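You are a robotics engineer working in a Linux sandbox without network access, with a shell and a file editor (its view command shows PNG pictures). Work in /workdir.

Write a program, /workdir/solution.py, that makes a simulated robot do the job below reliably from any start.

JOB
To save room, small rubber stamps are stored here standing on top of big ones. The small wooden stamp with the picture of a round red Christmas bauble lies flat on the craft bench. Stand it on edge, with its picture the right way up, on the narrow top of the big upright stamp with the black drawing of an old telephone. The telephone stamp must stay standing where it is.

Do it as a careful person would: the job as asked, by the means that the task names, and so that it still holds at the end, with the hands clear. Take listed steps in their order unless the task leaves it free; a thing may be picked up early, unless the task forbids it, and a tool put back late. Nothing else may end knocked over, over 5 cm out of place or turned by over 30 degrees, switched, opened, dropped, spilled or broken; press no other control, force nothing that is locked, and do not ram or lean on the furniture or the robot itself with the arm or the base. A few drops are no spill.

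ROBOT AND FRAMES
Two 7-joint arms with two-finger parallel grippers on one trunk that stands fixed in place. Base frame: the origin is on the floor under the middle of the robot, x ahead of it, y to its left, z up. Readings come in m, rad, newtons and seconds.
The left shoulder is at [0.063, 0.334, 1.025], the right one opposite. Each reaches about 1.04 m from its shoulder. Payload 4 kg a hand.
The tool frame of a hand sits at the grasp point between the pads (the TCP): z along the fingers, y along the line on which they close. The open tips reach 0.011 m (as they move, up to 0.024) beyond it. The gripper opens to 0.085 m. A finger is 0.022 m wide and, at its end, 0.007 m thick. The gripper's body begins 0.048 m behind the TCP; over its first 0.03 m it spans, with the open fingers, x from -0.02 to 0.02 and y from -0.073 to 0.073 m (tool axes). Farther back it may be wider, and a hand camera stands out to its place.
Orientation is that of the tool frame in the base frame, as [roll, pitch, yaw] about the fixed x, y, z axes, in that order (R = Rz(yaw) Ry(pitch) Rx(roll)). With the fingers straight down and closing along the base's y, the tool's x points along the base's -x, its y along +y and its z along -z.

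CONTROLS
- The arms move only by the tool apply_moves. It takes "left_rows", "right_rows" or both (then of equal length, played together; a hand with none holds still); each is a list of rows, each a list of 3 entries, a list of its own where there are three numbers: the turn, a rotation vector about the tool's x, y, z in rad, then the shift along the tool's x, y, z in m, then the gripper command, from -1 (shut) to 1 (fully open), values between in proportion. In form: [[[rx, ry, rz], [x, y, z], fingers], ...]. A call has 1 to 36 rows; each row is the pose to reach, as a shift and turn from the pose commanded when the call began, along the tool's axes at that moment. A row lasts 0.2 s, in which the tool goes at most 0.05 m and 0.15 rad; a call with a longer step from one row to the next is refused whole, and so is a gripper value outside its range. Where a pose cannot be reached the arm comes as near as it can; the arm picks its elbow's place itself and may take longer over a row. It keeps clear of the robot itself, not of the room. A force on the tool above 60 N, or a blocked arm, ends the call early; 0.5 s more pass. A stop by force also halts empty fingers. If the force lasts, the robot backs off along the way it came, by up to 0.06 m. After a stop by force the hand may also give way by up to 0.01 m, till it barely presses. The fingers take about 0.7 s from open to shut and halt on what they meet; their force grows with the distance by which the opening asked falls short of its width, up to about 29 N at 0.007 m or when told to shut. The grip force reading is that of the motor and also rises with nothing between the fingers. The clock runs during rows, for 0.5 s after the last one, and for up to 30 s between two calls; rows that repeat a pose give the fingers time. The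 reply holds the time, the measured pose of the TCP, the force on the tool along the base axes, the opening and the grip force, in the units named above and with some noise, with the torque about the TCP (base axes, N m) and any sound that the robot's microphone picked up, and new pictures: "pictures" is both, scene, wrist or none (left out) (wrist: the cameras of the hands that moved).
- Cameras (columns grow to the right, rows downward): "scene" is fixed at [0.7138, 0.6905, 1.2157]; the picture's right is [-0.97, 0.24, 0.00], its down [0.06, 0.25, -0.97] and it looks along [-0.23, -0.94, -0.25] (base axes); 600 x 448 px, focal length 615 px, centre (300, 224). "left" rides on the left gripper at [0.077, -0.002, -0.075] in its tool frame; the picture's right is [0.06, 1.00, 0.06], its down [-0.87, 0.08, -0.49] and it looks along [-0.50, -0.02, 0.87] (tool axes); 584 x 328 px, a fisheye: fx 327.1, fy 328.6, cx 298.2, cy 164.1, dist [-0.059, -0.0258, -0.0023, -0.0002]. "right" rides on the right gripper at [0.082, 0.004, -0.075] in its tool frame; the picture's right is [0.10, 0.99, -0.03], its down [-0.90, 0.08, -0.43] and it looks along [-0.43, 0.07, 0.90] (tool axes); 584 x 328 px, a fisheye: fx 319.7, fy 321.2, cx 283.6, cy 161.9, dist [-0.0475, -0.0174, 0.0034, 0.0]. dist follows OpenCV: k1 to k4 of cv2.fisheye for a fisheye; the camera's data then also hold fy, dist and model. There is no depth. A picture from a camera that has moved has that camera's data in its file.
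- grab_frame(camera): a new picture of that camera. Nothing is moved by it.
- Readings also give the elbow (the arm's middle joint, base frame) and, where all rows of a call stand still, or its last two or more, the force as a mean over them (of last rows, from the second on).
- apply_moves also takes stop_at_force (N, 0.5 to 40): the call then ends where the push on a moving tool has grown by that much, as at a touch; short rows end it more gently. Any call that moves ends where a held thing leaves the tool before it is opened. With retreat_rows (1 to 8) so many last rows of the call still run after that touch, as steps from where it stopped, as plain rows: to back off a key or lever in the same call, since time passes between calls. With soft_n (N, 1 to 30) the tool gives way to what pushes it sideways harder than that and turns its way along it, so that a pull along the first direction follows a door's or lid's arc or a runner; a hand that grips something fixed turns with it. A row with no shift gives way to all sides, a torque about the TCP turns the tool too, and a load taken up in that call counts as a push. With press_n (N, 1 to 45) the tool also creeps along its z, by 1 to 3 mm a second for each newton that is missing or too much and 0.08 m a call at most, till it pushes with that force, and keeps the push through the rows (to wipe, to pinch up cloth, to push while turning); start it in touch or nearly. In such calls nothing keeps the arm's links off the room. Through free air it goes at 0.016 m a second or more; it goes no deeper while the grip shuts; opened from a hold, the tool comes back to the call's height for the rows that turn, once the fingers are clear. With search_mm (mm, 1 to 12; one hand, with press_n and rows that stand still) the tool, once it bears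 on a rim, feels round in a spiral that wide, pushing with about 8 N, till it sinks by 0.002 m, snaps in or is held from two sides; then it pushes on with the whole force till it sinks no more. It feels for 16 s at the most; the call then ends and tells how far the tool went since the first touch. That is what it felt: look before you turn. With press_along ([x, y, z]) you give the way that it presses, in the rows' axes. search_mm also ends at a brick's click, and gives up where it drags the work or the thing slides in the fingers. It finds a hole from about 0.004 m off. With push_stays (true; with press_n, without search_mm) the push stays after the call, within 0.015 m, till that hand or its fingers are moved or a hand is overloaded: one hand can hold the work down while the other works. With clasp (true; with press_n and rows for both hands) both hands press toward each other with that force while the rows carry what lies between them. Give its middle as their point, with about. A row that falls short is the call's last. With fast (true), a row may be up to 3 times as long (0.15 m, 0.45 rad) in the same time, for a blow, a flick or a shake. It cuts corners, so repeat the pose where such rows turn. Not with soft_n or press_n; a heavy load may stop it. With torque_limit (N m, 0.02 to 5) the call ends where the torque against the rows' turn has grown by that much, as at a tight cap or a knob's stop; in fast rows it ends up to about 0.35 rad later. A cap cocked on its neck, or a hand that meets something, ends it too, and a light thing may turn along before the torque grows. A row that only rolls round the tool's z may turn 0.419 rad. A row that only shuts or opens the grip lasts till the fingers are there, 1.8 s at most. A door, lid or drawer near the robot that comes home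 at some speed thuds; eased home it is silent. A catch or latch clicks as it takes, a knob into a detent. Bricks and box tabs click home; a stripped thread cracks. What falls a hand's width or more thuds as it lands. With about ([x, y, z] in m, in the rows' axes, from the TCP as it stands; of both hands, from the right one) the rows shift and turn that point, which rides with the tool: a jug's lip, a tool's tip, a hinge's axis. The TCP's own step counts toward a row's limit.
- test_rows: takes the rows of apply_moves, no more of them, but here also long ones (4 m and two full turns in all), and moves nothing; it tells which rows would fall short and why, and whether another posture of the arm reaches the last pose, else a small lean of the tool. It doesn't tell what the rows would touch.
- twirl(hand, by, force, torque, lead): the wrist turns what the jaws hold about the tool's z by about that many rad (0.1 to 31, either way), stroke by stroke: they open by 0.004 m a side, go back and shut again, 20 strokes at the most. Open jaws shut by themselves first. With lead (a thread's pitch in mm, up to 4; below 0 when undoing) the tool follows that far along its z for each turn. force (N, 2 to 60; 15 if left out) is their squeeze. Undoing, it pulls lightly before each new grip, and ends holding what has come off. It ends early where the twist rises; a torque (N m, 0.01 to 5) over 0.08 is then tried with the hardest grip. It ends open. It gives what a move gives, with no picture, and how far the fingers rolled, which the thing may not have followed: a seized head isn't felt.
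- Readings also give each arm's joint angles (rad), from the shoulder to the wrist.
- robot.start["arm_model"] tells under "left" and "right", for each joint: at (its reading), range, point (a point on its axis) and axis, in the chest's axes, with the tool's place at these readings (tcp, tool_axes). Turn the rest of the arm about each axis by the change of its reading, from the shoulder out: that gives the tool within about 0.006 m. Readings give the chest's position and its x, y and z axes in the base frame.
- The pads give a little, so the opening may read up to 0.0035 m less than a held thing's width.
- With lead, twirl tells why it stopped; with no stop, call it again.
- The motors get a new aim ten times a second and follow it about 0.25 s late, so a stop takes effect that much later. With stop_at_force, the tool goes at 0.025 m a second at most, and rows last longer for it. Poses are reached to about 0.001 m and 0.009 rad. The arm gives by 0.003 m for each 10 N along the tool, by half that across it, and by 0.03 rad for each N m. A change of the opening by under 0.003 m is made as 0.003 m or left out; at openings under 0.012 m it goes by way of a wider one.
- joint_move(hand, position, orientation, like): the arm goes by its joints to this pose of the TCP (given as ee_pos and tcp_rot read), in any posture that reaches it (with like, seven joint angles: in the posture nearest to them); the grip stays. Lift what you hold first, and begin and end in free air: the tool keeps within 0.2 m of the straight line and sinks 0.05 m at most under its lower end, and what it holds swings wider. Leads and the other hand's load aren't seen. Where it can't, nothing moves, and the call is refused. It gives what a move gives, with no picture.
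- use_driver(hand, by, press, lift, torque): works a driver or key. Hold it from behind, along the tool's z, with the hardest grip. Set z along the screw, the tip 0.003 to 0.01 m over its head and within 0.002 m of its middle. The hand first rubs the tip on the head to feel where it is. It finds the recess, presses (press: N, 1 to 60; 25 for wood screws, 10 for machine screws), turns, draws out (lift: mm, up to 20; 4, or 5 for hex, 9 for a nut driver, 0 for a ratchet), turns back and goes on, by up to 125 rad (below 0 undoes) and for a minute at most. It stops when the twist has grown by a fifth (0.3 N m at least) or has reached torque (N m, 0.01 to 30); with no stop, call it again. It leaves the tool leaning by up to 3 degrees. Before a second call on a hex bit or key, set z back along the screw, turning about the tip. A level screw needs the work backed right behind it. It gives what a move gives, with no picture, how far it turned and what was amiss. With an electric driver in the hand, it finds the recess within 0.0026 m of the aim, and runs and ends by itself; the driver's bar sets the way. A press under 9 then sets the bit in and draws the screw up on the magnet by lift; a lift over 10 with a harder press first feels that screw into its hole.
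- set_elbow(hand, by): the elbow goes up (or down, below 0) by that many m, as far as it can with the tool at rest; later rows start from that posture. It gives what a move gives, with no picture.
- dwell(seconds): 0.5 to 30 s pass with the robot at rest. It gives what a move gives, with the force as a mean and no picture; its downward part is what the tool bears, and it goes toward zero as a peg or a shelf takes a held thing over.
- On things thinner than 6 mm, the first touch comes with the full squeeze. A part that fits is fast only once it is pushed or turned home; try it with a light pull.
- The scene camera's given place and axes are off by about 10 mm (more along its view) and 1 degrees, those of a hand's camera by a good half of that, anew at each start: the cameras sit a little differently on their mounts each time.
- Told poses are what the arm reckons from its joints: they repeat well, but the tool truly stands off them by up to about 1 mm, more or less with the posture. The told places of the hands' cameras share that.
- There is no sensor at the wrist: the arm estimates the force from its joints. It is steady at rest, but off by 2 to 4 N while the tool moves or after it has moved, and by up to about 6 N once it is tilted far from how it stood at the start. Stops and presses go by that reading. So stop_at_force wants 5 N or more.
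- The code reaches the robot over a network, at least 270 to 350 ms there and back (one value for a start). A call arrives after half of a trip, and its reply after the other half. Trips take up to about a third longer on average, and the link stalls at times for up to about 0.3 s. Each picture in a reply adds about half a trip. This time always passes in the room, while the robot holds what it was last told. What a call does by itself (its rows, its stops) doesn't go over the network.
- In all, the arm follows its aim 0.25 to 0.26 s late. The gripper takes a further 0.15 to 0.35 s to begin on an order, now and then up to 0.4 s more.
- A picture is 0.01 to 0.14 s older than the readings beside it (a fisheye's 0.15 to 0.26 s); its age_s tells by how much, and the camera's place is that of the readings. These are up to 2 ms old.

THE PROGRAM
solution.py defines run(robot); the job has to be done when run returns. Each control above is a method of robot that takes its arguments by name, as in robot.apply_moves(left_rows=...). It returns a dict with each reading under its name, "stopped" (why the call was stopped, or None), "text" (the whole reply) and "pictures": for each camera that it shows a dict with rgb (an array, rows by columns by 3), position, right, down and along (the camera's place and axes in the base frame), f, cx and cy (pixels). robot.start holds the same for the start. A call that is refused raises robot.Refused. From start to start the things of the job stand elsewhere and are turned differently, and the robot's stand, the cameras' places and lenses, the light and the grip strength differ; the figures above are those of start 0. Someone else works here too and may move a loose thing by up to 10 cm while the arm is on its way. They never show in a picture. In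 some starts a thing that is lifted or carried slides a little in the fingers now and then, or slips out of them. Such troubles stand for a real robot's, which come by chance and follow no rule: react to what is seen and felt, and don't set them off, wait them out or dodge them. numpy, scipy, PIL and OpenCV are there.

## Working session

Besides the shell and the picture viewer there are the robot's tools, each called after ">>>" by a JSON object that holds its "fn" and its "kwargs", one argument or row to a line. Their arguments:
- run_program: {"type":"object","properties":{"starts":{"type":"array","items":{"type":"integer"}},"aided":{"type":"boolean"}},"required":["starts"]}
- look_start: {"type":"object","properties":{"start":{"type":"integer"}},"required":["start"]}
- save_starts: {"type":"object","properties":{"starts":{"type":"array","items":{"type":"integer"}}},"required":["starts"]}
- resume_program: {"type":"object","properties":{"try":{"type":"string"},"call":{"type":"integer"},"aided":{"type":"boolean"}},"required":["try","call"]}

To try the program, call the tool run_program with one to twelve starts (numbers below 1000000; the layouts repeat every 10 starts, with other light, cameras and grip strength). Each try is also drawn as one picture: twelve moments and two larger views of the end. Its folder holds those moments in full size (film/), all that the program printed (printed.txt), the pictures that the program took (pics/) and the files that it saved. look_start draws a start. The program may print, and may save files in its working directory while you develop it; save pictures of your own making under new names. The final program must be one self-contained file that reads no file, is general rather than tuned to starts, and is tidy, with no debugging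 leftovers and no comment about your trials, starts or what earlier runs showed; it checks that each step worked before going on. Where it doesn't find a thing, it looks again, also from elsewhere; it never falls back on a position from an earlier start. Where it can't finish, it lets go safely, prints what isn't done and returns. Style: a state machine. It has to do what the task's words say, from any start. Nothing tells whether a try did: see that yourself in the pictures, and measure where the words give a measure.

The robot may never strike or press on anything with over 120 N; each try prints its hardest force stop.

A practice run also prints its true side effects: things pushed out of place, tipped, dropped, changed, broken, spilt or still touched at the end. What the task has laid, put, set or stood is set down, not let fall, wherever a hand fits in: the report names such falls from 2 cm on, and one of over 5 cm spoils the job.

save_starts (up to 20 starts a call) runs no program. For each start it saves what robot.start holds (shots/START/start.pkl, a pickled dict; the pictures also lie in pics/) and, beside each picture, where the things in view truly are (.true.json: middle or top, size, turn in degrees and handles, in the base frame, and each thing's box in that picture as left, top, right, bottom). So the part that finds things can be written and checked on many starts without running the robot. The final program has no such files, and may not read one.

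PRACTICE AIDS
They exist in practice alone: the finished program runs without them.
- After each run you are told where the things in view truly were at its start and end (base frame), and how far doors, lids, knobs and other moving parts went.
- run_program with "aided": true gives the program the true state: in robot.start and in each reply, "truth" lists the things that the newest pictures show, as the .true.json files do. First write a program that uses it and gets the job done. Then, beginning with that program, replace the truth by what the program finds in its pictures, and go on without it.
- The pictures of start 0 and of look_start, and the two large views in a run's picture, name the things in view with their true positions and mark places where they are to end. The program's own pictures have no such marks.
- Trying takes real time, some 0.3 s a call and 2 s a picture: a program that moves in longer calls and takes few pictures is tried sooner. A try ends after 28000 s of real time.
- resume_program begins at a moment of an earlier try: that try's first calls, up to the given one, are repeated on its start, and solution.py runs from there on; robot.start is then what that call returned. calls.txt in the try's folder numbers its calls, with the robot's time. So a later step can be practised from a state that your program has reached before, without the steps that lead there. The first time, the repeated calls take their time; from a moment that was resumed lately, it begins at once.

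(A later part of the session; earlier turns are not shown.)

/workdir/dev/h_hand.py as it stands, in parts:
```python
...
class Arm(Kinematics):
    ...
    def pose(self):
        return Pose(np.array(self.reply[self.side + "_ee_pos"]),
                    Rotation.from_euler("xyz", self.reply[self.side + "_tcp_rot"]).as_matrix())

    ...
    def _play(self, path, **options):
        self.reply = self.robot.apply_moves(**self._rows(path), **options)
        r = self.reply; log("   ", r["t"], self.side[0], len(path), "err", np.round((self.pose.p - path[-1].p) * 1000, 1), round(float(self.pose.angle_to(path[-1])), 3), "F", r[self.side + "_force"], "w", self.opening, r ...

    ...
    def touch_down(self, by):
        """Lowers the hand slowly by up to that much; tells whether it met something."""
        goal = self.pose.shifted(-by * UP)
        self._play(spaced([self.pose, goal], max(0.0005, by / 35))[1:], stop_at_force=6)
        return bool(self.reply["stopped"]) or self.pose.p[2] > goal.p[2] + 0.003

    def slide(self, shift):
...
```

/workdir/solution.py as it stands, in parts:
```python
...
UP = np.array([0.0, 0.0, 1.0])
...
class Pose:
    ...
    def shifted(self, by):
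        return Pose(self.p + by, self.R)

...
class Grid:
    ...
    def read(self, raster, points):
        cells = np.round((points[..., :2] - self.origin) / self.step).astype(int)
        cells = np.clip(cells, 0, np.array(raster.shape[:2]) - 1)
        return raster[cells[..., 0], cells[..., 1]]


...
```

```bash
cd /workdir/dev; cat a_head.py b_kin.py; tail -30 ../runs/019_start20005/dev.txt | cut -c1-200; tail -12 ../runs/019_start20005/calls.txt | cut -c1-250
```

```text
"""Stands the small bauble stamp, picture upright, on the narrow top of the telephone stamp."""
from contextlib import suppress
from dataclasses import dataclass, replace
from itertools import chain, combinations, product, takewhile

import cv2
import numpy as np
from scipy import ndimage
from scipy.optimize import least_squares
from scipy.spatial.transform import Rotation

UP = np.array([0.0, 0.0, 1.0])


def turn(vector):
    return Rotation.from_rotvec(vector).as_matrix()


def rotvec(matrix):
    return Rotation.from_matrix(matrix).as_rotvec()


def norm(v):
    return np.linalg.norm(v, axis=-1)


def unit(v):
    return v / np.maximum(norm(v), 1e-12)[..., None]


@dataclass
class Pose:
    p: np.ndarray
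    R: np.ndarray

    def __matmul__(self, other):
        return Pose(self.p + self.R @ other.p, self.R @ other.R)

    def inverse(self):
        return Pose(-self.R.T @ self.p, self.R.T)

    def shifted(self, by):
        return Pose(self.p + by, self.R)

    def nudged(self, step):
        """Shifted by step[:3] and turned by step[3:6], both in its own axes."""
        return self @ Pose(step[:3], turn(step[3:6]))

    def outward(self, points):
        return points @ self.R.T + self.p

    def inward(self, points):
        return (points - self.p) @ self.R

    def angle_to(self, other):
        return norm(rotvec(self.R.T @ other.R))

    def toward(self, other, part):
        return Pose(self.p + part * (other.p - self.p), self.R @ turn(part * rotvec(self.R.T @ other.R)))
import pickle, time  #DEV
np.set_printoptions(precision=4, suppress=True, linewidth=200)  #DEV
_F = open("dev.txt", "w")  #DEV
def log(*a): _F.write(" ".join(f"{x:.4f}" if isinstance(x, float) else str(x) for x in a) + "\n"); _F.flush()  #DEV
from a_head import *  #DEV


# ---------------------------------------------------------------------------------------------
# Arm geometry
# ---------------------------------------------------------------------------------------------

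class Kinematics:
    """Shoulder-elbow-wrist model of one arm, taken from the robot's own description."""

    def __init__(self, start, side):
        model = start["arm_model"][side]
        chest = Pose(np.array(start["chest position"]), np.array(start["chest axes"]).T)
        undo, points, axes = Pose(np.zeros(3), np.eye(3)), [], []
        for at, point, axis in zip(model["at"], np.array(model["point"]), np.array(model["axis"])):
            points.append(undo.outward(point))
            axes.append(undo.R @ axis)
            back = turn(-at * axis)
            undo = undo @ Pose(point - back @ point, back)
        self.shoulder = chest.outward(np.append(points[0][:2], points[1][2]))
        self.upper = points[3][2] - points[1][2]
        self.fore = points[5][2] - points[3][2]
        self.hand = undo.outward(np.array(model["tcp"]))[2] - points[5][2]
        self.stretched_tool = undo.R @ np.array(model["tool_axes"]).T
        self.signs = np.round(np.sum(axes, axis=1))
        self.low, self.high = np.array(model["range"]).T
        self.reach = self.upper + self.fore - 0.008
        self.outside = np.sign(self.shoulder[1])

    def slack(self, p, R):
        """How much farther the wrist could be from the shoulder."""
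        return self.reach - norm(p - self.hand * R[..., 2] - self.shoulder)

    def within_reach(self, pose, spare=0.015):
        """The pose, drawn level toward the shoulder as far as reaching it takes."""
        wrist = pose.p - self.hand * pose.R[:, 2] - self.shoulder
        allowed = np.sqrt(max((self.reach - spare) ** 2 - wrist[2] ** 2, 0.01))
        excess = max(norm(wrist[:2]) - allowed, 0.0)
        return pose.shifted(np.append(-excess * unit(wrist[:2]), 0.0))

    def postures(self, pose):
        """Joint angles for the pose, with the elbow at several places near its top and the wrist either way."""
        wrist = pose.p - self.hand * pose.R[:, 2] - self.shoulder
        line, span = unit(wrist), min(norm(wrist), self.reach)
        along = (self.upper ** 2 - self.fore ** 2 + span ** 2) / (2 * span)
        top = unit(UP - line * line[2])
        found = []
        for swivel in np.radians([-60, -40, -20, 0, 20, 40, 60]):
            lean = np.cos(swivel) * top + np.sin(swivel) * np.cross(top, line)
            elbow = along * line + np.sqrt(self.upper ** 2 - along ** 2) * lean
            upper, fore = unit(elbow), unit(span * line - elbow)
            hinge = unit(np.cross(upper, fore))
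            shoulder = self._zyz(np.column_stack([np.cross(hinge, upper), hinge, upper]), 1)
            in_wrist = np.array([np.cross(hinge, fore), hinge, fore]) @ pose.R @ self.stretched_tool.T
            found += [[*shoulder, np.arccos(upper @ fore), *self._zyz(in_wrist, sign)] for sign in (1, -1)]
        return np.array(found) * self.signs

    @staticmethod
    def _zyz(M, sign):
        return (np.arctan2(sign * M[1, 2], sign * M[0, 2]), sign * np.arccos(np.clip(M[2, 2], -1, 1)),
                np.arctan2(sign * M[2, 1], -sign * M[2, 0]))

    def forward(self, q):
        """For each posture: TCP, tool axes, and the joints' places and axes."""
        R, p = np.tile(np.eye(3), (len(q), 1, 1)), np.tile(self.shoulder, (len(q), 1))
        places, axes = [], []
        for joint, length in enumerate((0, self.upper, 0, self.fore, 0, self.hand, 0)):
            axis, a, b = (1, 2, 0) if joint % 2 else (2, 0, 1)
            places.append(p)
            axes.append(R[:, :, axis] * self.signs[joint])
            angle = q[:, joint, None] * self.signs[joint]
            R[:, :, a], R[:, :, b] = (np.cos(angle) * R[:, :, a] + np.sin(angle) * R[:, :, b],
                                      np.cos(angle) * R[:, :, b] - np.sin(angle) * R[:, :, a])
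            p = p + length * R[:, :, 2]
        return p, R @ self.stretched_tool, np.stack(places, axis=1), np.stack(axes, axis=1)

    def strain(self, postures, path):
        """How awkward the path is from each posture if the joints move as little as they can; inf if impossible."""
        q, worst = np.array(postures, float), np.zeros(len(postures))
        for pose in path:
            before = q
            for _ in range(4):
                p, R, places, axes = self.forward(q)
                error = np.hstack([pose.p - p, 0.5 * np.cross(R.transpose(0, 2, 1), pose.R.T).sum(axis=1)])
                J = np.concatenate([np.cross(axes, p[:, None] - places), axes], axis=2)
                q = q + (J @ np.linalg.solve(J.transpose(0, 2, 1) @ J + 1e-4 * np.eye(6), error[..., None]))[..., 0]
            margin = np.hstack([np.delete(q - self.low, 3, axis=1), self.high - q]).min(axis=1)
            jump = np.abs(q - before).max(axis=1)
            elbow = places[:, 3] - self.shoulder
            strain = (np.maximum(0.4 - margin, 0) + np.maximum(jump - 0.3, 0) + 3 * np.maximum(0.12 - elbow[:, 2], 0))
            strain[(margin < 0.08) | (jump > 0.8) | (norm(error) > 0.004) | (elbow[:, 2] < 0.03)] = np.inf
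            worst = np.maximum(worst, strain)
        self.last = q  #DEV
        return worst
  held [ 0.  -0.1 -0.3] [0. 0. 0.] [19] bau [0.7745 0.1507 0.9763] yaw -8.1 tilt 0.2 w 52.0 score 0.96
STATE lower right cpu 18.3
    151.6000 r 24 err [-0.4 -0.5  5.2] 0.0080 F [-0.4, -0.6, 2.7] w 0.0520  ["right joints allow a turn about the tool's z of: [1.571, -4.887]"]
    152.6000 r 1 err [0.  0.1 0. ] 0.0000 F [-0.3, -0.4, 2.7] w 0.0520  ["right joints allow a turn about the tool's z of: [1.571, -4.887]"]
  held [-0.2 -0.1  0.3] [-0. -0.  0.] [20] bau [0.7744 0.1506 0.9699] yaw -8.2 tilt 0.3 w 52.0 score 0.96
  touched True off [ 0.0005  0.0002 -0.0006]
STATE release right cpu 18.5
    155.2000 r 3 err [ 0.  -0.1 -0.1] 0.0000 F [0.2, 0.0, -2.1] w 0.0580  ["right joints allow a turn about the tool's z of: [1.571, -4.887]"]
    157.1000 r 3 err [0.  0.  0.2] 0.0000 F [0.2, 0.0, -2.1] w 0.0740  ["right joints allow a turn about the tool's z of: [1.571, -4.887]"]
    159.2000 r 6 err [-0.3  0.7 -6.1] 0.0010 F [-0.1, 0.7, -1.0] w 0.0740  ["right joints allow a turn about the tool's z of: [1.571, -4.887]"]
SETBACK the arm fell short [0.7641 0.0809 1.0077]
STATE recover right cpu 18.5
    160.7000 r 3 err [ 0.4 -0.1  0.4] 0.0010 F [-0.1, 0.2, -0.6] w 0.0740  ["right joints allow a turn about the tool's z of: [1.571, -4.887]"]
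    162.7000 r 6 err [0.  0.1 0.2] 0.0000 F [0.9, 0.2, -2.7] w 0.0740  ["right joints allow a turn about the tool's z of: [1.571, -5.061]"]
STATE locate right cpu 18.5
    163.8000 r 1 err [ 0.2 -0.3  0.1] 0.0000 F [1.1, 0.0, -2.6] w 0.0740  ["right joints allow a turn about the tool's z of: [1.571, -5.061]"]
  glimpse [21] bau [0.7743 0.1506 0.9704] yaw -7.5 tilt 0.0 w 52.0 score 0.96
    test every row is in reach
    170.8000 r 23 err [-0.3 -0.4  0.6] 0.0050 F [0.7, -1.5, -1.8] w 0.0740  ["right joints allow a turn about the tool's z of: [5.411, -4.887]"]
    173.0000 r 7 err [ 0.   0.2 -0.1] 0.0030 F [1.6, -1.1, -3.5] w 0.0740  ["right joints allow a turn about the tool's z of: [6.109, -6.109]"]
    174.1000 r 1 err [ 0.4 -0.2  0. ] 0.0020 F [0.8, -1.2, -2.8] w 0.0740  ["right joints allow a turn about the tool's z of: [6.109, -6.109]"]
    test every row is in reach
    177.9000 r 12 err [-0.4  0.6 -1.7] 0.0070 F [-0.2, -0.3, -1.5] w 0.0740  ["right joints allow a turn about the tool's z of: [4.538, -1.745]"]
    178.9000 r 1 err [ 0.  -0.3  0.9] 0.0030 F [-0.1, -0.6, -1.8] w 0.0740  ["right joints allow a turn about the tool's z of: [4.538, -1.745]"]
  located [23] bau [0.7743 0.1506 0.9714] yaw -8.1 tilt 0.0 w 52.0 score 0.92
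STATE finish right cpu 22.8
    test every row is in reach
    184.5000 r 5 err [-0.4 -0.2  0.9] 0.0020 F [-1.0, 0.6, -1.5] w 0.0740  ["right joints allow a turn about the tool's z of: [4.538, -1.745]"]
    185.5000 r 1 err [ 0.8  0.4 -0.6] 0.0030 F [-1.0, 0.5, -1.2] w 0.0740  ["right joints allow a turn about the tool's z of: [4.538, -1.745]"]
  resting 0.6500 [24] bau [0.7739 0.1501 0.9719] yaw -7.6 tilt 0.0 w 52.0 score 0.91
73 162.7 s apply_moves
74 163.8 s apply_moves
75 165.3 s test_rows
76 170.8 s apply_moves
77 173.0 s apply_moves
78 174.1 s apply_moves
79 174.6 s test_rows
80 177.9 s apply_moves
81 178.9 s apply_moves
82 182.7 s test_rows
83 184.5 s apply_moves
84 185.5 s apply_moves
```

```bash
cd /workdir/dev; for d in ../runs/019_start*; do echo $d; grep -A9 "STATE lower" $d/dev.txt | tail -10 | sed 's/\["right joints.*//; s/\["left joints.*//' | cut -c1-200 | grep -v "held\|STATE"; done
```

```text
../runs/019_start1000
    216.4000 l 24 err [0.  0.1 7.4] 0.0020 F [-2.4, -0.4, -0.6] w 0.0520 stopped in row 21 (left hand): the force on the tool changed by as much as was asked; the commanded pose now lies on the row's 
    217.5000 l 1 err [0.  0.2 0. ] 0.0020 F [-2.5, -0.5, -1.2] w 0.0520  
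  touched True off [0.0005 0.0003 0.0011]
    219.7000 l 3 err [0. 0. 0.] 0.0000 F [-2.8, -0.2, -1.4] w 0.0585  
    221.6000 l 3 err [0. 0. 0.] 0.0000 F [-2.6, -0.3, -1.5] w 0.0745  
    223.9000 l 7 err [-0.3  0.7  0.3] 0.0020 F [-1.3, 0.0, 0.1] w 0.0745  
../runs/019_start10999
    222.3000 l 25 err [-0.3 -0.4  6.8] 0.0010 F [-2.7, 1.0, 0.2] w 0.0520 stopped in row 23 (left hand): the force on the tool changed by as much as was asked; the commanded pose now lies on the row's
    223.4000 l 1 err [0. 0. 0.] 0.0000 F [-2.7, 1.0, -0.1] w 0.0520  
  touched True off [-0.0001  0.0006  0.0008]
    225.6000 l 3 err [ 0.  -0.1  0.1] 0.0080 F [-0.5, 1.0, -1.2] w 0.0589  
    227.6000 l 3 err [0.1 0.1 0. ] 0.0000 F [-0.5, 1.0, -1.2] w 0.0749  
    229.9000 l 7 err [-0.2 -0.2 -1.4] 0.0040 F [-1.0, -1.3, 1.4] w 0.0749  
../runs/019_start20005
    151.6000 r 24 err [-0.4 -0.5  5.2] 0.0080 F [-0.4, -0.6, 2.7] w 0.0520  
    152.6000 r 1 err [0.  0.1 0. ] 0.0000 F [-0.3, -0.4, 2.7] w 0.0520  
  touched True off [ 0.0005  0.0002 -0.0006]
    155.2000 r 3 err [ 0.  -0.1 -0.1] 0.0000 F [0.2, 0.0, -2.1] w 0.0580  
    157.1000 r 3 err [0.  0.  0.2] 0.0000 F [0.2, 0.0, -2.1] w 0.0740  
    159.2000 r 6 err [-0.3  0.7 -6.1] 0.0010 F [-0.1, 0.7, -1.0] w 0.0740  
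SETBACK the arm fell short [0.7641 0.0809 1.0077]
../runs/019_start2111
    158.6000 r 25 err [0.  0.1 6.1] 0.0070 F [-1.2, 0.3, 1.7] w 0.0519 stopped in row 22 (right hand): the force on the tool changed by as much as was asked; the commanded pose now lies on the row's l
    159.7000 r 1 err [0.  0.1 0. ] 0.0000 F [-1.3, 0.2, 1.4] w 0.0519  
  touched True off [-0.      0.0001  0.0001]
    161.8000 r 3 err [ 0.  -0.1  0. ] 0.0000 F [-1.3, 0.1, 1.0] w 0.0584  
    163.7000 r 3 err [0.  0.1 0. ] 0.0000 F [-1.3, 0.2, 1.0] w 0.0743  
    165.9000 r 7 err [ 0.5 -0.1 -0.3] 0.0020 F [-2.7, 0.6, -0.7] w 0.0743  
../runs/019_start30007
    195.6000 l 24 err [-0.2 -0.2  6.8] 0.0070 F [0.4, 0.1, 0.0] w 0.0520 stopped in row 23 (left hand): the force on the tool changed by as much as was asked; the commanded pose now lies on the row's 
    196.5000 l 1 err [ 0.5 -0.3  0.3] 0.0090 F [-1.1, -0.7, -1.5] w 0.0520  
  touched True off [ 0.0007 -0.      0.0014]
    198.5000 l 3 err [-0.1  0.   0. ] 0.0010 F [-1.3, -0.9, -1.3] w 0.0584  
    200.2000 l 3 err [0. 0. 0.] 0.0000 F [-1.3, -0.9, -1.1] w 0.0744  
    202.4000 l 7 err [ 0.2  1.  -0.5] 0.0020 F [0.2, -0.1, -1.1] w 0.0744  
../runs/019_start3222
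    144.7000 r 26 err [ 0.4 -0.4  6.3] 0.0010 F [-2.5, -0.4, -3.2] w 0.0521 stopped in row 26 (right hand): the force on the tool changed by as much as was asked; the commanded pose now lies on the ro
    145.7000 r 1 err [-0.1  0.1  0. ] 0.0020 F [-2.6, -0.3, -3.6] w 0.0521  
  touched True off [ 0.0002 -0.0001  0.0004]
    147.8000 r 3 err [0. 0. 0.] 0.0000 F [-2.9, -0.5, -4.2] w 0.0580  
    149.6000 r 3 err [0. 0. 0.] 0.0000 F [-2.8, -0.6, -4.0] w 0.0739  
    151.7000 r 6 err [-0.5 -0.5 -0.3] 0.0020 F [-1.8, 0.3, -5.5] w 0.0739  
../runs/019_start4333
    254.6000 l 24 err [-0.1 -0.1  6.8] 0.0000 F [1.5, 0.9, 1.0] w 0.0520 stopped in row 20 (left hand): the force on the tool changed by as much as was asked; the commanded pose now lies on the row's 
    255.6000 l 1 err [-0.1  0.   0. ] 0.0000 F [1.4, 1.1, 0.4] w 0.0520  
  touched True off [0.     0.     0.0006]
    257.8000 l 3 err [ 0.  -0.1  0. ] 0.0000 F [1.2, 0.9, 0.2] w 0.0580  
    259.6000 l 3 err [0.  0.  0.1] 0.0000 F [1.2, 0.9, 0.2] w 0.0748  
    261.8000 l 7 err [-0.9 -0.6 -0.2] 0.0010 F [-0.6, -0.3, -0.4] w 0.0748  
../runs/019_start5444
    145.4000 r 25 err [0.  0.1 6.2] 0.0060 F [0.9, -0.8, 8.2] w 0.0519  
    146.4000 r 1 err [0. 0. 0.] 0.0000 F [0.9, -0.8, 8.3] w 0.0519  
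  touched True off [0.0005 0.0002 0.0004]
    149.1000 r 3 err [ 0.  -0.1  0. ] 0.0000 F [1.9, -0.3, 1.8] w 0.0585  
    150.9000 r 3 err [0. 0. 0.] 0.0000 F [1.8, -0.3, 1.7] w 0.0745  
    152.9000 r 6 err [-0.6  0.5 -6.4] 0.0020 F [2.8, 0.3, 1.1] w 0.0745  
SETBACK the arm fell short [0.7102 0.1536 1.023 ]
../runs/019_start6555
    151.9000 r 25 err [-0.2  0.   6.1] 0.0010 F [-1.7, -6.8, 0.8] w 0.0522 stopped in row 25 (right hand): the force on the tool changed by as much as was asked; the commanded pose now lies on the row
    152.9000 r 1 err [0. 0. 0.] 0.0000 F [-1.7, -6.8, 0.6] w 0.0522  
  touched True off [0.0002 0.0006 0.0001]
    155.1000 r 3 err [0.  0.1 0. ] 0.0000 F [-2.0, -6.9, 0.2] w 0.0588  
    157.0000 r 3 err [ 0.  -0.1  0. ] 0.0000 F [-2.0, -6.9, 0.1] w 0.0747  
    159.1000 r 6 err [ 0.1 -1.1  0.1] 0.0010 F [-1.5, -5.4, -1.0] w 0.0747  
../runs/019_start7666
    163.8000 r 23 err [-0.7  0.5  6. ] 0.0060 F [-0.8, -0.6, 2.4] w 0.0521 stopped in row 21 (right hand): the force on the tool changed by as much as was asked; the commanded pose now lies on the row
    164.9000 r 1 err [ 0.3 -1.3  0.1] 0.0030 F [-0.3, 0.1, 2.2] w 0.0521  
  touched True off [ 0.0002 -0.0011  0.0004]
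    167.2000 r 3 err [-0.1  0.5  0.1] 0.0070 F [-0.3, 0.0, 1.7] w 0.0580  
    169.1000 r 3 err [ 0.  -0.1  0. ] 0.0000 F [-0.4, 0.0, 1.7] w 0.0739  
    171.4000 r 7 err [-0.5 -0.5 -1. ] 0.0040 F [-0.5, -0.7, 1.7] w 0.0739  
../runs/019_start8777
    337.9000 l 27 err [ 0.7 -0.1  6.6] 0.0060 F [-1.2, -1.7, 0.6] w 0.0521 stopped in row 27 (left hand): the force on the tool changed by as much as was asked; the commanded pose now lies on the row'
    339.7000 l 1 err [0.1 0.2 0.2] 0.0070 F [-1.6, -0.3, 2.7] w 0.0521  
  touched True off [0.0007 0.     0.0009]
    341.9000 l 3 err [-0.2  0.2 -0.9] 0.0010 F [-2.1, -0.6, 2.1] w 0.0584  
    343.9000 l 3 err [0.  0.  0.1] 0.0000 F [-2.0, -0.6, 2.1] w 0.0742  
    346.1000 l 7 err [-0.3  0.1 -0.6] 0.0000 F [-1.5, -0.4, 1.8] w 0.0742  
../runs/019_start9888
    153.0000 r 24 err [-0.1  0.2  6.3] 0.0090 F [2.3, -0.9, -0.7] w 0.0521 stopped in row 24 (right hand): the force on the tool changed by as much as was asked; the commanded pose now lies on the row
    154.0000 r 1 err [0. 0. 0.] 0.0000 F [2.4, -0.9, -1.1] w 0.0521  
  touched True off [ 0.0004 -0.0005  0.0007]
    156.3000 r 3 err [0. 0. 0.] 0.0000 F [2.4, -0.8, -1.4] w 0.0583  
    158.3000 r 3 err [0. 0. 0.] 0.0000 F [2.4, -0.8, -1.4] w 0.0744  
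    160.6000 r 7 err [ 0.8 -0.4  0.1] 0.0000 F [5.2, -1.6, -2.0] w 0.0744  
```

```bash
cd /workdir/dev; python3 - <<'EOF'
s = open('h_hand.py').read()
old = '''        return bool(self.reply["stopped"]) or self.pose.p[2] > goal.p[2] + 0.003
'''
new = '''        if self.reply["stopped"]:
            return True
        shortfall = self.pose.p[2] - goal.p[2]
        if shortfall > 0.003:
            self._play([self.pose.shifted(shortfall * UP)])
        return shortfall > 0.003
'''
assert old in s
s = s.replace(old, new).replace('"""Lowers the hand slowly by up to that much; tells whether it met something."""', '"""Lowers the hand slowly by up to that much; tells whether it met something, and then barely presses on it."""')
open('h_hand.py','w').write(s)
EOF
./build.sh dev; python3 lint.py ../solution.py; cat build.sh lint.py sum.sh
```

```text
undefined set() unused {'_', '__matmul__'}
self attrs never set set()
long []
#!/bin/bash
# build.sh dev|final [extra files]
cd /workdir/dev; m=$1; shift
if [ $m = final ]; then cat [a-i]_*.py "$@" | grep -v '#DEV$' > ../solution.py
else cat [a-i]_*.py "$@" | grep -v '^from [a-i]_.*#DEV$' > ../solution.py; fi
python3 -m py_compile ../solution.py; rm -rf ../__pycache__
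import ast,builtins,sys
src=open(sys.argv[1]).read();t=ast.parse(src)
defs=set(dir(builtins));used=set();attrs=set();fn=set();stored=set()
for n in ast.walk(t):
    if isinstance(n,(ast.FunctionDef,ast.ClassDef)): defs.add(n.name);fn.add(n.name)
    elif isinstance(n,ast.arg): defs.add(n.arg)
    elif isinstance(n,ast.alias): defs.add(n.asname or n.name);fn.add(n.asname or n.name)
    elif isinstance(n,ast.ExceptHandler) and n.name: defs.add(n.name)
    elif isinstance(n,ast.Name):
        if isinstance(n.ctx,ast.Load): used.add(n.id)
        else: defs.add(n.id);fn.add(n.id)
    elif isinstance(n,ast.Attribute): (attrs if isinstance(n.ctx,ast.Load) else stored).add(n.attr)
print('undefined',used-defs,'unused',(fn|stored)-used-attrs)
print('self attrs never set',{n.attr for n in ast.walk(t) if isinstance(n,ast.Attribute) and isinstance(n.value,ast.Name) and n.value.id in('self','arm','step','stamp','view')}-fn-stored)
print('long',[i+1 for i,l in enumerate(src.split('\n')) if len(l)>120 and not l.endswith('#DEV')])
#!/bin/bash
for d in /workdir/runs/$1; do echo "== ${d##*start} $(grep -h "  plan\|SETBACK\|REACHED" $d/dev.txt | awk '/plan /{printf "%s%s(%.1f) ", substr($2,1,1),$3,$4} /REACHED/{printf "[F%s ", $3} /SETBACK/{printf "SETBACK "}')"; done; ./stat.sh "$1" 2>/dev/null; grep -h "ERR" /workdir/runs/$1/dev.txt | python3 -c "
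import sys,re,numpy as np
D={}
for l in sys.stdin:
    k=l.split()[0]; k='survey' if k[0]=='[' else k; e=np.array(re.search(r'ERR \[([^]]*)\]',l).group(1).split(),float); D.setdefault(k,[]).append(np.linalg.norm(e))
for k,v in D.items(): print(k,len(v),np.percentile(v,[50,90,100]).round(1))
"
```

```bash
cd /workdir/dev; cat c_cam.py d_bench.py
```

```text
from b_kin import *  #DEV


# ---------------------------------------------------------------------------------------------
# Cameras
# ---------------------------------------------------------------------------------------------

# Pad and link of a finger: half its width, and its corners outward from the pad's face and back from its tip.
FINGER_PARTS = ((0.012, ((0.0, 0.001), (0.014, 0.001), (0.014, -0.036), (0.0, -0.036))),
                (0.018, ((0.006, -0.036), (0.033, -0.043), (0.04, -0.058), (0.002, -0.058))))


class View:
    """One picture; mount is the camera's shared correction (shift and turn in its own axes)."""

    def __init__(self, picture, mount, tool=None, opening=0.085):
        self.rgb = np.asarray(picture["rgb"], np.float32)
        axes = np.array([picture["right"], picture["down"], picture["along"]], float).T
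        self.told = Pose(np.array(picture["position"], float), turn(rotvec(axes)))
        self.focal = np.array([picture["f"], picture.get("fy", picture["f"])], float)
        self.centre = np.array([picture["cx"], picture["cy"]], float) - 0.5
        self.dist = np.array(picture["dist"], float) if picture.get("model") == "fisheye" else None
        self.mount, self.tool = mount, tool
        self.usable = self._usable_pixels(opening)

    @property
    def pose(self):
        return self.told.nudged(self.mount)

    def _bent(self, angle):
        return angle * np.polyval(np.append(self.dist[::-1], 1.0), angle ** 2)

    def project(self, points):
        local = self.pose.inward(points)
        aside = np.maximum(norm(local[..., :2]), 1e-9)
        angle = np.arctan2(aside, local[..., 2])
        radius = np.tan(angle) if self.dist is None else self._bent(angle)
        radius = np.where(angle < 1.25, radius, 10.0)
        return local[..., :2] * (radius / aside)[..., None] * self.focal + self.centre

    def local_rays(self, pixels):
        flat = (np.asarray(pixels, float) - self.centre) / self.focal
        radius = np.maximum(norm(flat), 1e-9)
        angle = np.arctan(radius)
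        if self.dist is not None:
            for _ in range(12):
                angle = np.minimum(angle + radius - self._bent(angle), 1.4)
        return np.concatenate([flat * (np.sin(angle) / radius)[..., None], np.cos(angle)[..., None]], axis=-1)

    def rays(self, pixels):
        return self.local_rays(pixels) @ self.pose.R.T

    def at_height(self, pixels, z):
        rays, eye = self.rays(pixels), self.pose.p
        return eye + rays * ((z - eye[2]) / np.minimum(rays[..., 2:], -1e-3))

    def sample(self, points, image=None):
        """The image's values where a 2-d array of points falls, and whether each point is in plain view."""
        pixels = self.project(points).astype(np.float32)
        values = cv2.remap(self.rgb if image is None else image, pixels, None, cv2.INTER_LINEAR,
                           borderMode=cv2.BORDER_REPLICATE)
        return values, cv2.remap(self.usable, pixels, None, cv2.INTER_NEAREST) > 0

    def outline(self, corners):
        """The pixels covered by the convex body with these corners."""
        hull = cv2.convexHull(self.project(corners).astype(np.int32))
        return cv2.fillConvexPoly(np.zeros(self.rgb.shape[:2], np.uint8), hull, 1) > 0

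    def _usable_pixels(self, opening):
        """Leaves out the lens's dark rim and the hand's own fingers."""
        usable = np.ones(self.rgb.shape[:2], np.uint8)
        if self.tool is not None:
            rows, columns = np.indices(usable.shape)
            usable[norm((np.stack([columns, rows], axis=-1) - self.centre) / self.focal) > 0.9] = 0
            for side, (half_width, profile) in product((-1, 1), FINGER_PARTS):
                corners = [(x, side * (opening / 2 + y), tip_reach(opening) + z)
                           for x in (-half_width, half_width) for y, z in profile]
                usable[self.outline(self.tool.outward(np.array(corners)))] = 0
        return cv2.erode(usable, np.ones((5, 5)), borderValue=0)


def tip_reach(opening):
    """How far the fingertips stand beyond the TCP."""
    return np.interp(opening, [0.0, 0.024, 0.052, 0.07, 0.085], [0.024, 0.0237, 0.0205, 0.0165, 0.011])


class Grid:
    """A level raster over the work area: rows along x, columns along y."""

    def __init__(self, step, x=(0.4, 1.15), y=(-0.6, 0.6)):
        self.step, self.origin = step, np.array([x[0], y[0]])
        self.xy = np.stack(np.meshgrid(np.arange(*x, step), np.arange(*y, step), indexing="ij"), axis=-1)

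    def points(self, z):
        return np.dstack([self.xy, np.full(self.xy.shape[:2], z)])

    def place(self, cells, z):
        return np.column_stack([self.origin + np.reshape(cells, (-1, 2)) * self.step, np.full(len(cells), z)])

    def read(self, raster, points):
        cells = np.round((points[..., :2] - self.origin) / self.step).astype(int)
        cells = np.clip(cells, 0, np.array(raster.shape[:2]) - 1)
        return raster[cells[..., 0], cells[..., 1]]


def matching_rays(views, z):
    """Corners seen in two views, found in their projections on a level plane: (i, j, rays in i, rays in j)."""
    grid, half, search = Grid(0.00125), 8, 26
    flat = []
    for view in views:
        grey, seen = view.sample(grid.points(z), view.rgb.mean(axis=2))
        seen &= unit(view.pose.p - grid.points(z))[..., 2] > 0.4
        inner = cv2.erode(seen.astype(np.uint8), np.ones((2 * half + 3,) * 2), borderValue=0)
        rim = half + search
        inner[:rim] = inner[-rim - 1:] = inner[:, :rim] = inner[:, -rim - 1:] = 0
        flat.append((cv2.GaussianBlur(grey, (0, 0), 0.9), inner))
    pairs = []
    for i, (grey, inner) in enumerate(flat):
        for j in range(i + 1, len(flat)):
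            other, other_inner = flat[j]
            corners = cv2.goodFeaturesToTrack(grey, 120, 0.001, 8, mask=inner & other_inner, blockSize=9)
            here, there = [], []
            for c, r in ([] if corners is None else corners[:, 0].astype(int)):
                fit = cv2.matchTemplate(other[r - rim:r + rim + 1, c - rim:c + rim + 1],
                                        grey[r - half:r + half + 1, c - half:c + half + 1], cv2.TM_CCOEFF_NORMED)
                a, b = np.unravel_index(fit.argmax(), fit.shape)
                if fit[a, b] < 0.85 or min(a, b) < 1 or max(a, b) >= 2 * search:
                    continue
                near = fit[a - 1:a + 2, b - 1:b + 2].astype(float)
                slope = np.array([near[2, 1] - near[0, 1], near[1, 2] - near[1, 0]]) / 2
                mixed = (near[2, 2] + near[0, 0] - near[2, 0] - near[0, 2]) / 4
                curve = -np.array([[near[:, 1] @ [1, -2, 1], mixed], [mixed, near[1] @ [1, -2, 1]]])
                if np.linalg.eigvalsh(curve)[0] > 0.012 and other_inner[r + a - search, c + b - search]:
                    here.append((r, c))
                    there.append(np.array([r + a - search, c + b - search]) + np.linalg.solve(curve, slope))
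            if here:
                pairs.append((i, j, views[i].local_rays(views[i].project(grid.place(here, z))),
                              views[j].local_rays(views[j].project(grid.place(there, z)))))
    return pairs


def ray_misses(poses, pairs):
    """For each pair of rays, the angle by which they miss each other."""
    misses = []
    for i, j, rays_i, rays_j in pairs:
        a, b, base = rays_i @ poses[i].R.T, rays_j @ poses[j].R.T, poses[j].p - poses[i].p
        lever = np.hypot(norm(np.cross(base, a)), norm(np.cross(base, b)))
        misses.append(np.cross(a, b) @ base / np.maximum(lever, 1e-6))
    return np.concatenate(misses)


def calibrate(views, z):
    """Corrects the views' shared mount, so that rays to the same corner meet."""
    pairs = matching_rays(views, z)
    if sum(len(pair[2]) for pair in pairs) < 30:
        return
    spread = np.concatenate([np.repeat([0.004, 0.007], 3)] + [np.repeat([0.0003, 0.0007], 3)] * len(views))

    def poses(x):
        return [view.told.nudged(x[:6]).nudged(own) for view, own in zip(views, x[6:].reshape(-1, 6))]

    def residuals(x, noise):
        miss = ray_misses(poses(x), pairs) / noise
        return np.concatenate([0.5 * miss / np.sqrt(1 + miss ** 2 / 4), x / spread])

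    x = np.append(views[0].mount, np.zeros(6 * len(views)))
    for noise in (0.006, 0.002, 0.0008):
        x = least_squares(residuals, x, x_scale=spread, args=(noise,), max_nfev=12).x
    views[0].mount[:] = x[:6]
from c_cam import *  #DEV


# ---------------------------------------------------------------------------------------------
# The bench
# ---------------------------------------------------------------------------------------------

def smooth(image, sigma):
    return cv2.GaussianBlur(image, (0, 0), sigma)


def log_colour(view):
    return np.log(view.rgb + 25)


def grain(view):
    grey = log_colour(view).mean(axis=2)
    fine = smooth(grey, 1.2) - smooth(grey, 4.0)
    return fine / np.sqrt(smooth(fine ** 2, 6.0) + 1e-6)


def agreement(views, grains, points):
    """Per point: the summed products of the grain in all pairs of views, and the number of pairs."""
    values, seen = map(np.array, zip(*(view.sample(points, g) for view, g in zip(views, grains))))
    values, count = values * seen, seen.sum(axis=0)
    return values.sum(axis=0) ** 2 - (values ** 2).sum(axis=0), count * (count - 1)


def bench_height(views, guess, span):
    """The level at which the wood grain of all views coincides, or None."""
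    grid, grains = Grid(0.004, x=(0.5, 0.95), y=(-0.45, 0.45)), [grain(view) for view in views]

    def score(z):
        products, pairs = agreement(views, grains, grid.points(z))
        return products.sum() / (pairs.sum() + 3000)

    best = max(guess + np.arange(-span, span, 0.003), key=score)
    best = max(best + np.arange(-0.003, 0.003, 0.0003), key=score)
    log("bench", best, score(best))  #DEV
    return best if score(best) > 0.06 else None


class Bench:
    """The bench top's height, its front edge, and where it is bare apart from the given stamps."""

    def __init__(self, views, z, stamps):
        self.z, self.grid = z, Grid(0.002)
        points = self.grid.points(z)
        layers = []
        for view in views:
            colour, seen = view.sample(points, smooth(log_colour(view), 0.8))
            seen &= unit(view.pose.p - points)[..., 2] > 0.35
            for stamp in stamps:
                seen &= ~stamp.hides(view.pose.p, points, 0.01)
            layers.append((colour, seen, np.hypot(*np.gradient(smooth(colour.mean(axis=2), 0.8)))))
        looks = sum(seen for _, seen, _ in layers)
        slopes = sum(seen * np.minimum(slope, 0.06) for _, seen, slope in layers) / np.maximum(looks, 1)
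        self.edge = self._front_edge(views, slopes, min(stamp.pose.p[0] for stamp in stamps))
        inside = self.depth(points) > 0.012
        plain = flat = 0
        for colour, seen, slope in layers:
            wood = seen & inside & (self.depth(points) < 0.25)
            off = colour - np.median(colour[wood if wood.any() else seen], axis=0)
            shade = off.mean(axis=2)
            marked = (norm(off - shade[..., None]) > 0.16) | (np.abs(shade + 0.05) > 0.36) | (slope > 0.035)
            marked = cv2.morphologyEx((marked & seen).astype(np.uint8), cv2.MORPH_CLOSE, np.ones((9, 9))) > 0
            paper = ((shade > 0.08) & (off[..., 2] > off[..., 0] + 0.08)).astype(np.uint8)
            paper = cv2.dilate(cv2.erode(paper, disc(13)), disc(18)) > 0
            plain, flat = plain + (seen & ~marked & ~paper), flat + (seen & (paper | ~marked))
        apart = np.min([stamp.distance(points) for stamp in stamps], axis=0)
        in_shadow = np.any([stamp.distance(points) < stamp.pose.p[2] - z for stamp in stamps], axis=0) & (apart < 0.045)

        def distance_to(marked):
            solid = cv2.morphologyEx((marked & ~in_shadow).astype(np.uint8), cv2.MORPH_OPEN, disc(3))
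            return ndimage.distance_transform_edt(solid == 0) * self.grid.step

        self.bare = distance_to(~inside | (plain < 0.4 * looks) | (looks == 0) & (apart > 0.04))
        self.level = distance_to(inside & (flat < 0.4 * looks))

    def _front_edge(self, views, slopes, nearest):
        """The straight line behind which the views agree on the grain and before which they don't."""
        products, pairs = agreement(views, [grain(view) for view in views], self.grid.points(self.z))
        agreed = smooth(products / np.maximum(pairs, 1), 5)
        x, lean = np.meshgrid(np.arange(0.4, nearest, 0.002), np.arange(-0.35, 0.35, 0.005))
        y = np.linspace(-0.4, 0.4, 80)
        lines = np.stack(np.broadcast_arrays(x[..., None] + lean[..., None] * y, y), axis=-1)
        change = (self.grid.read(agreed, lines + (0.035, 0)) - self.grid.read(agreed, lines - (0.035, 0))).mean(axis=2)
        best = np.argmax(self.grid.read(slopes, lines).mean(axis=2) * (0.05 + np.maximum(change, 0)))
        return x.flat[best], lean.flat[best]

    def depth(self, points):
        """Distance behind the front edge."""
        return points[..., 0] - self.edge[0] - self.edge[1] * points[..., 1]

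    def room(self, points):
        """Distance to anything but bare bench."""
        return self.grid.read(self.bare, points)

    def clutter_distance(self, points):
        """Distance to anything that stands up from the bench."""
        return self.grid.read(self.level, points)

    def mark_taken(self, point):
        self.bare = np.minimum(self.bare, np.maximum(norm(self.grid.xy - point[:2]) - 0.04, 0))


def disc(radius):
    return cv2.getStructuringElement(cv2.MORPH_ELLIPSE, (2 * radius + 1,) * 2)
```

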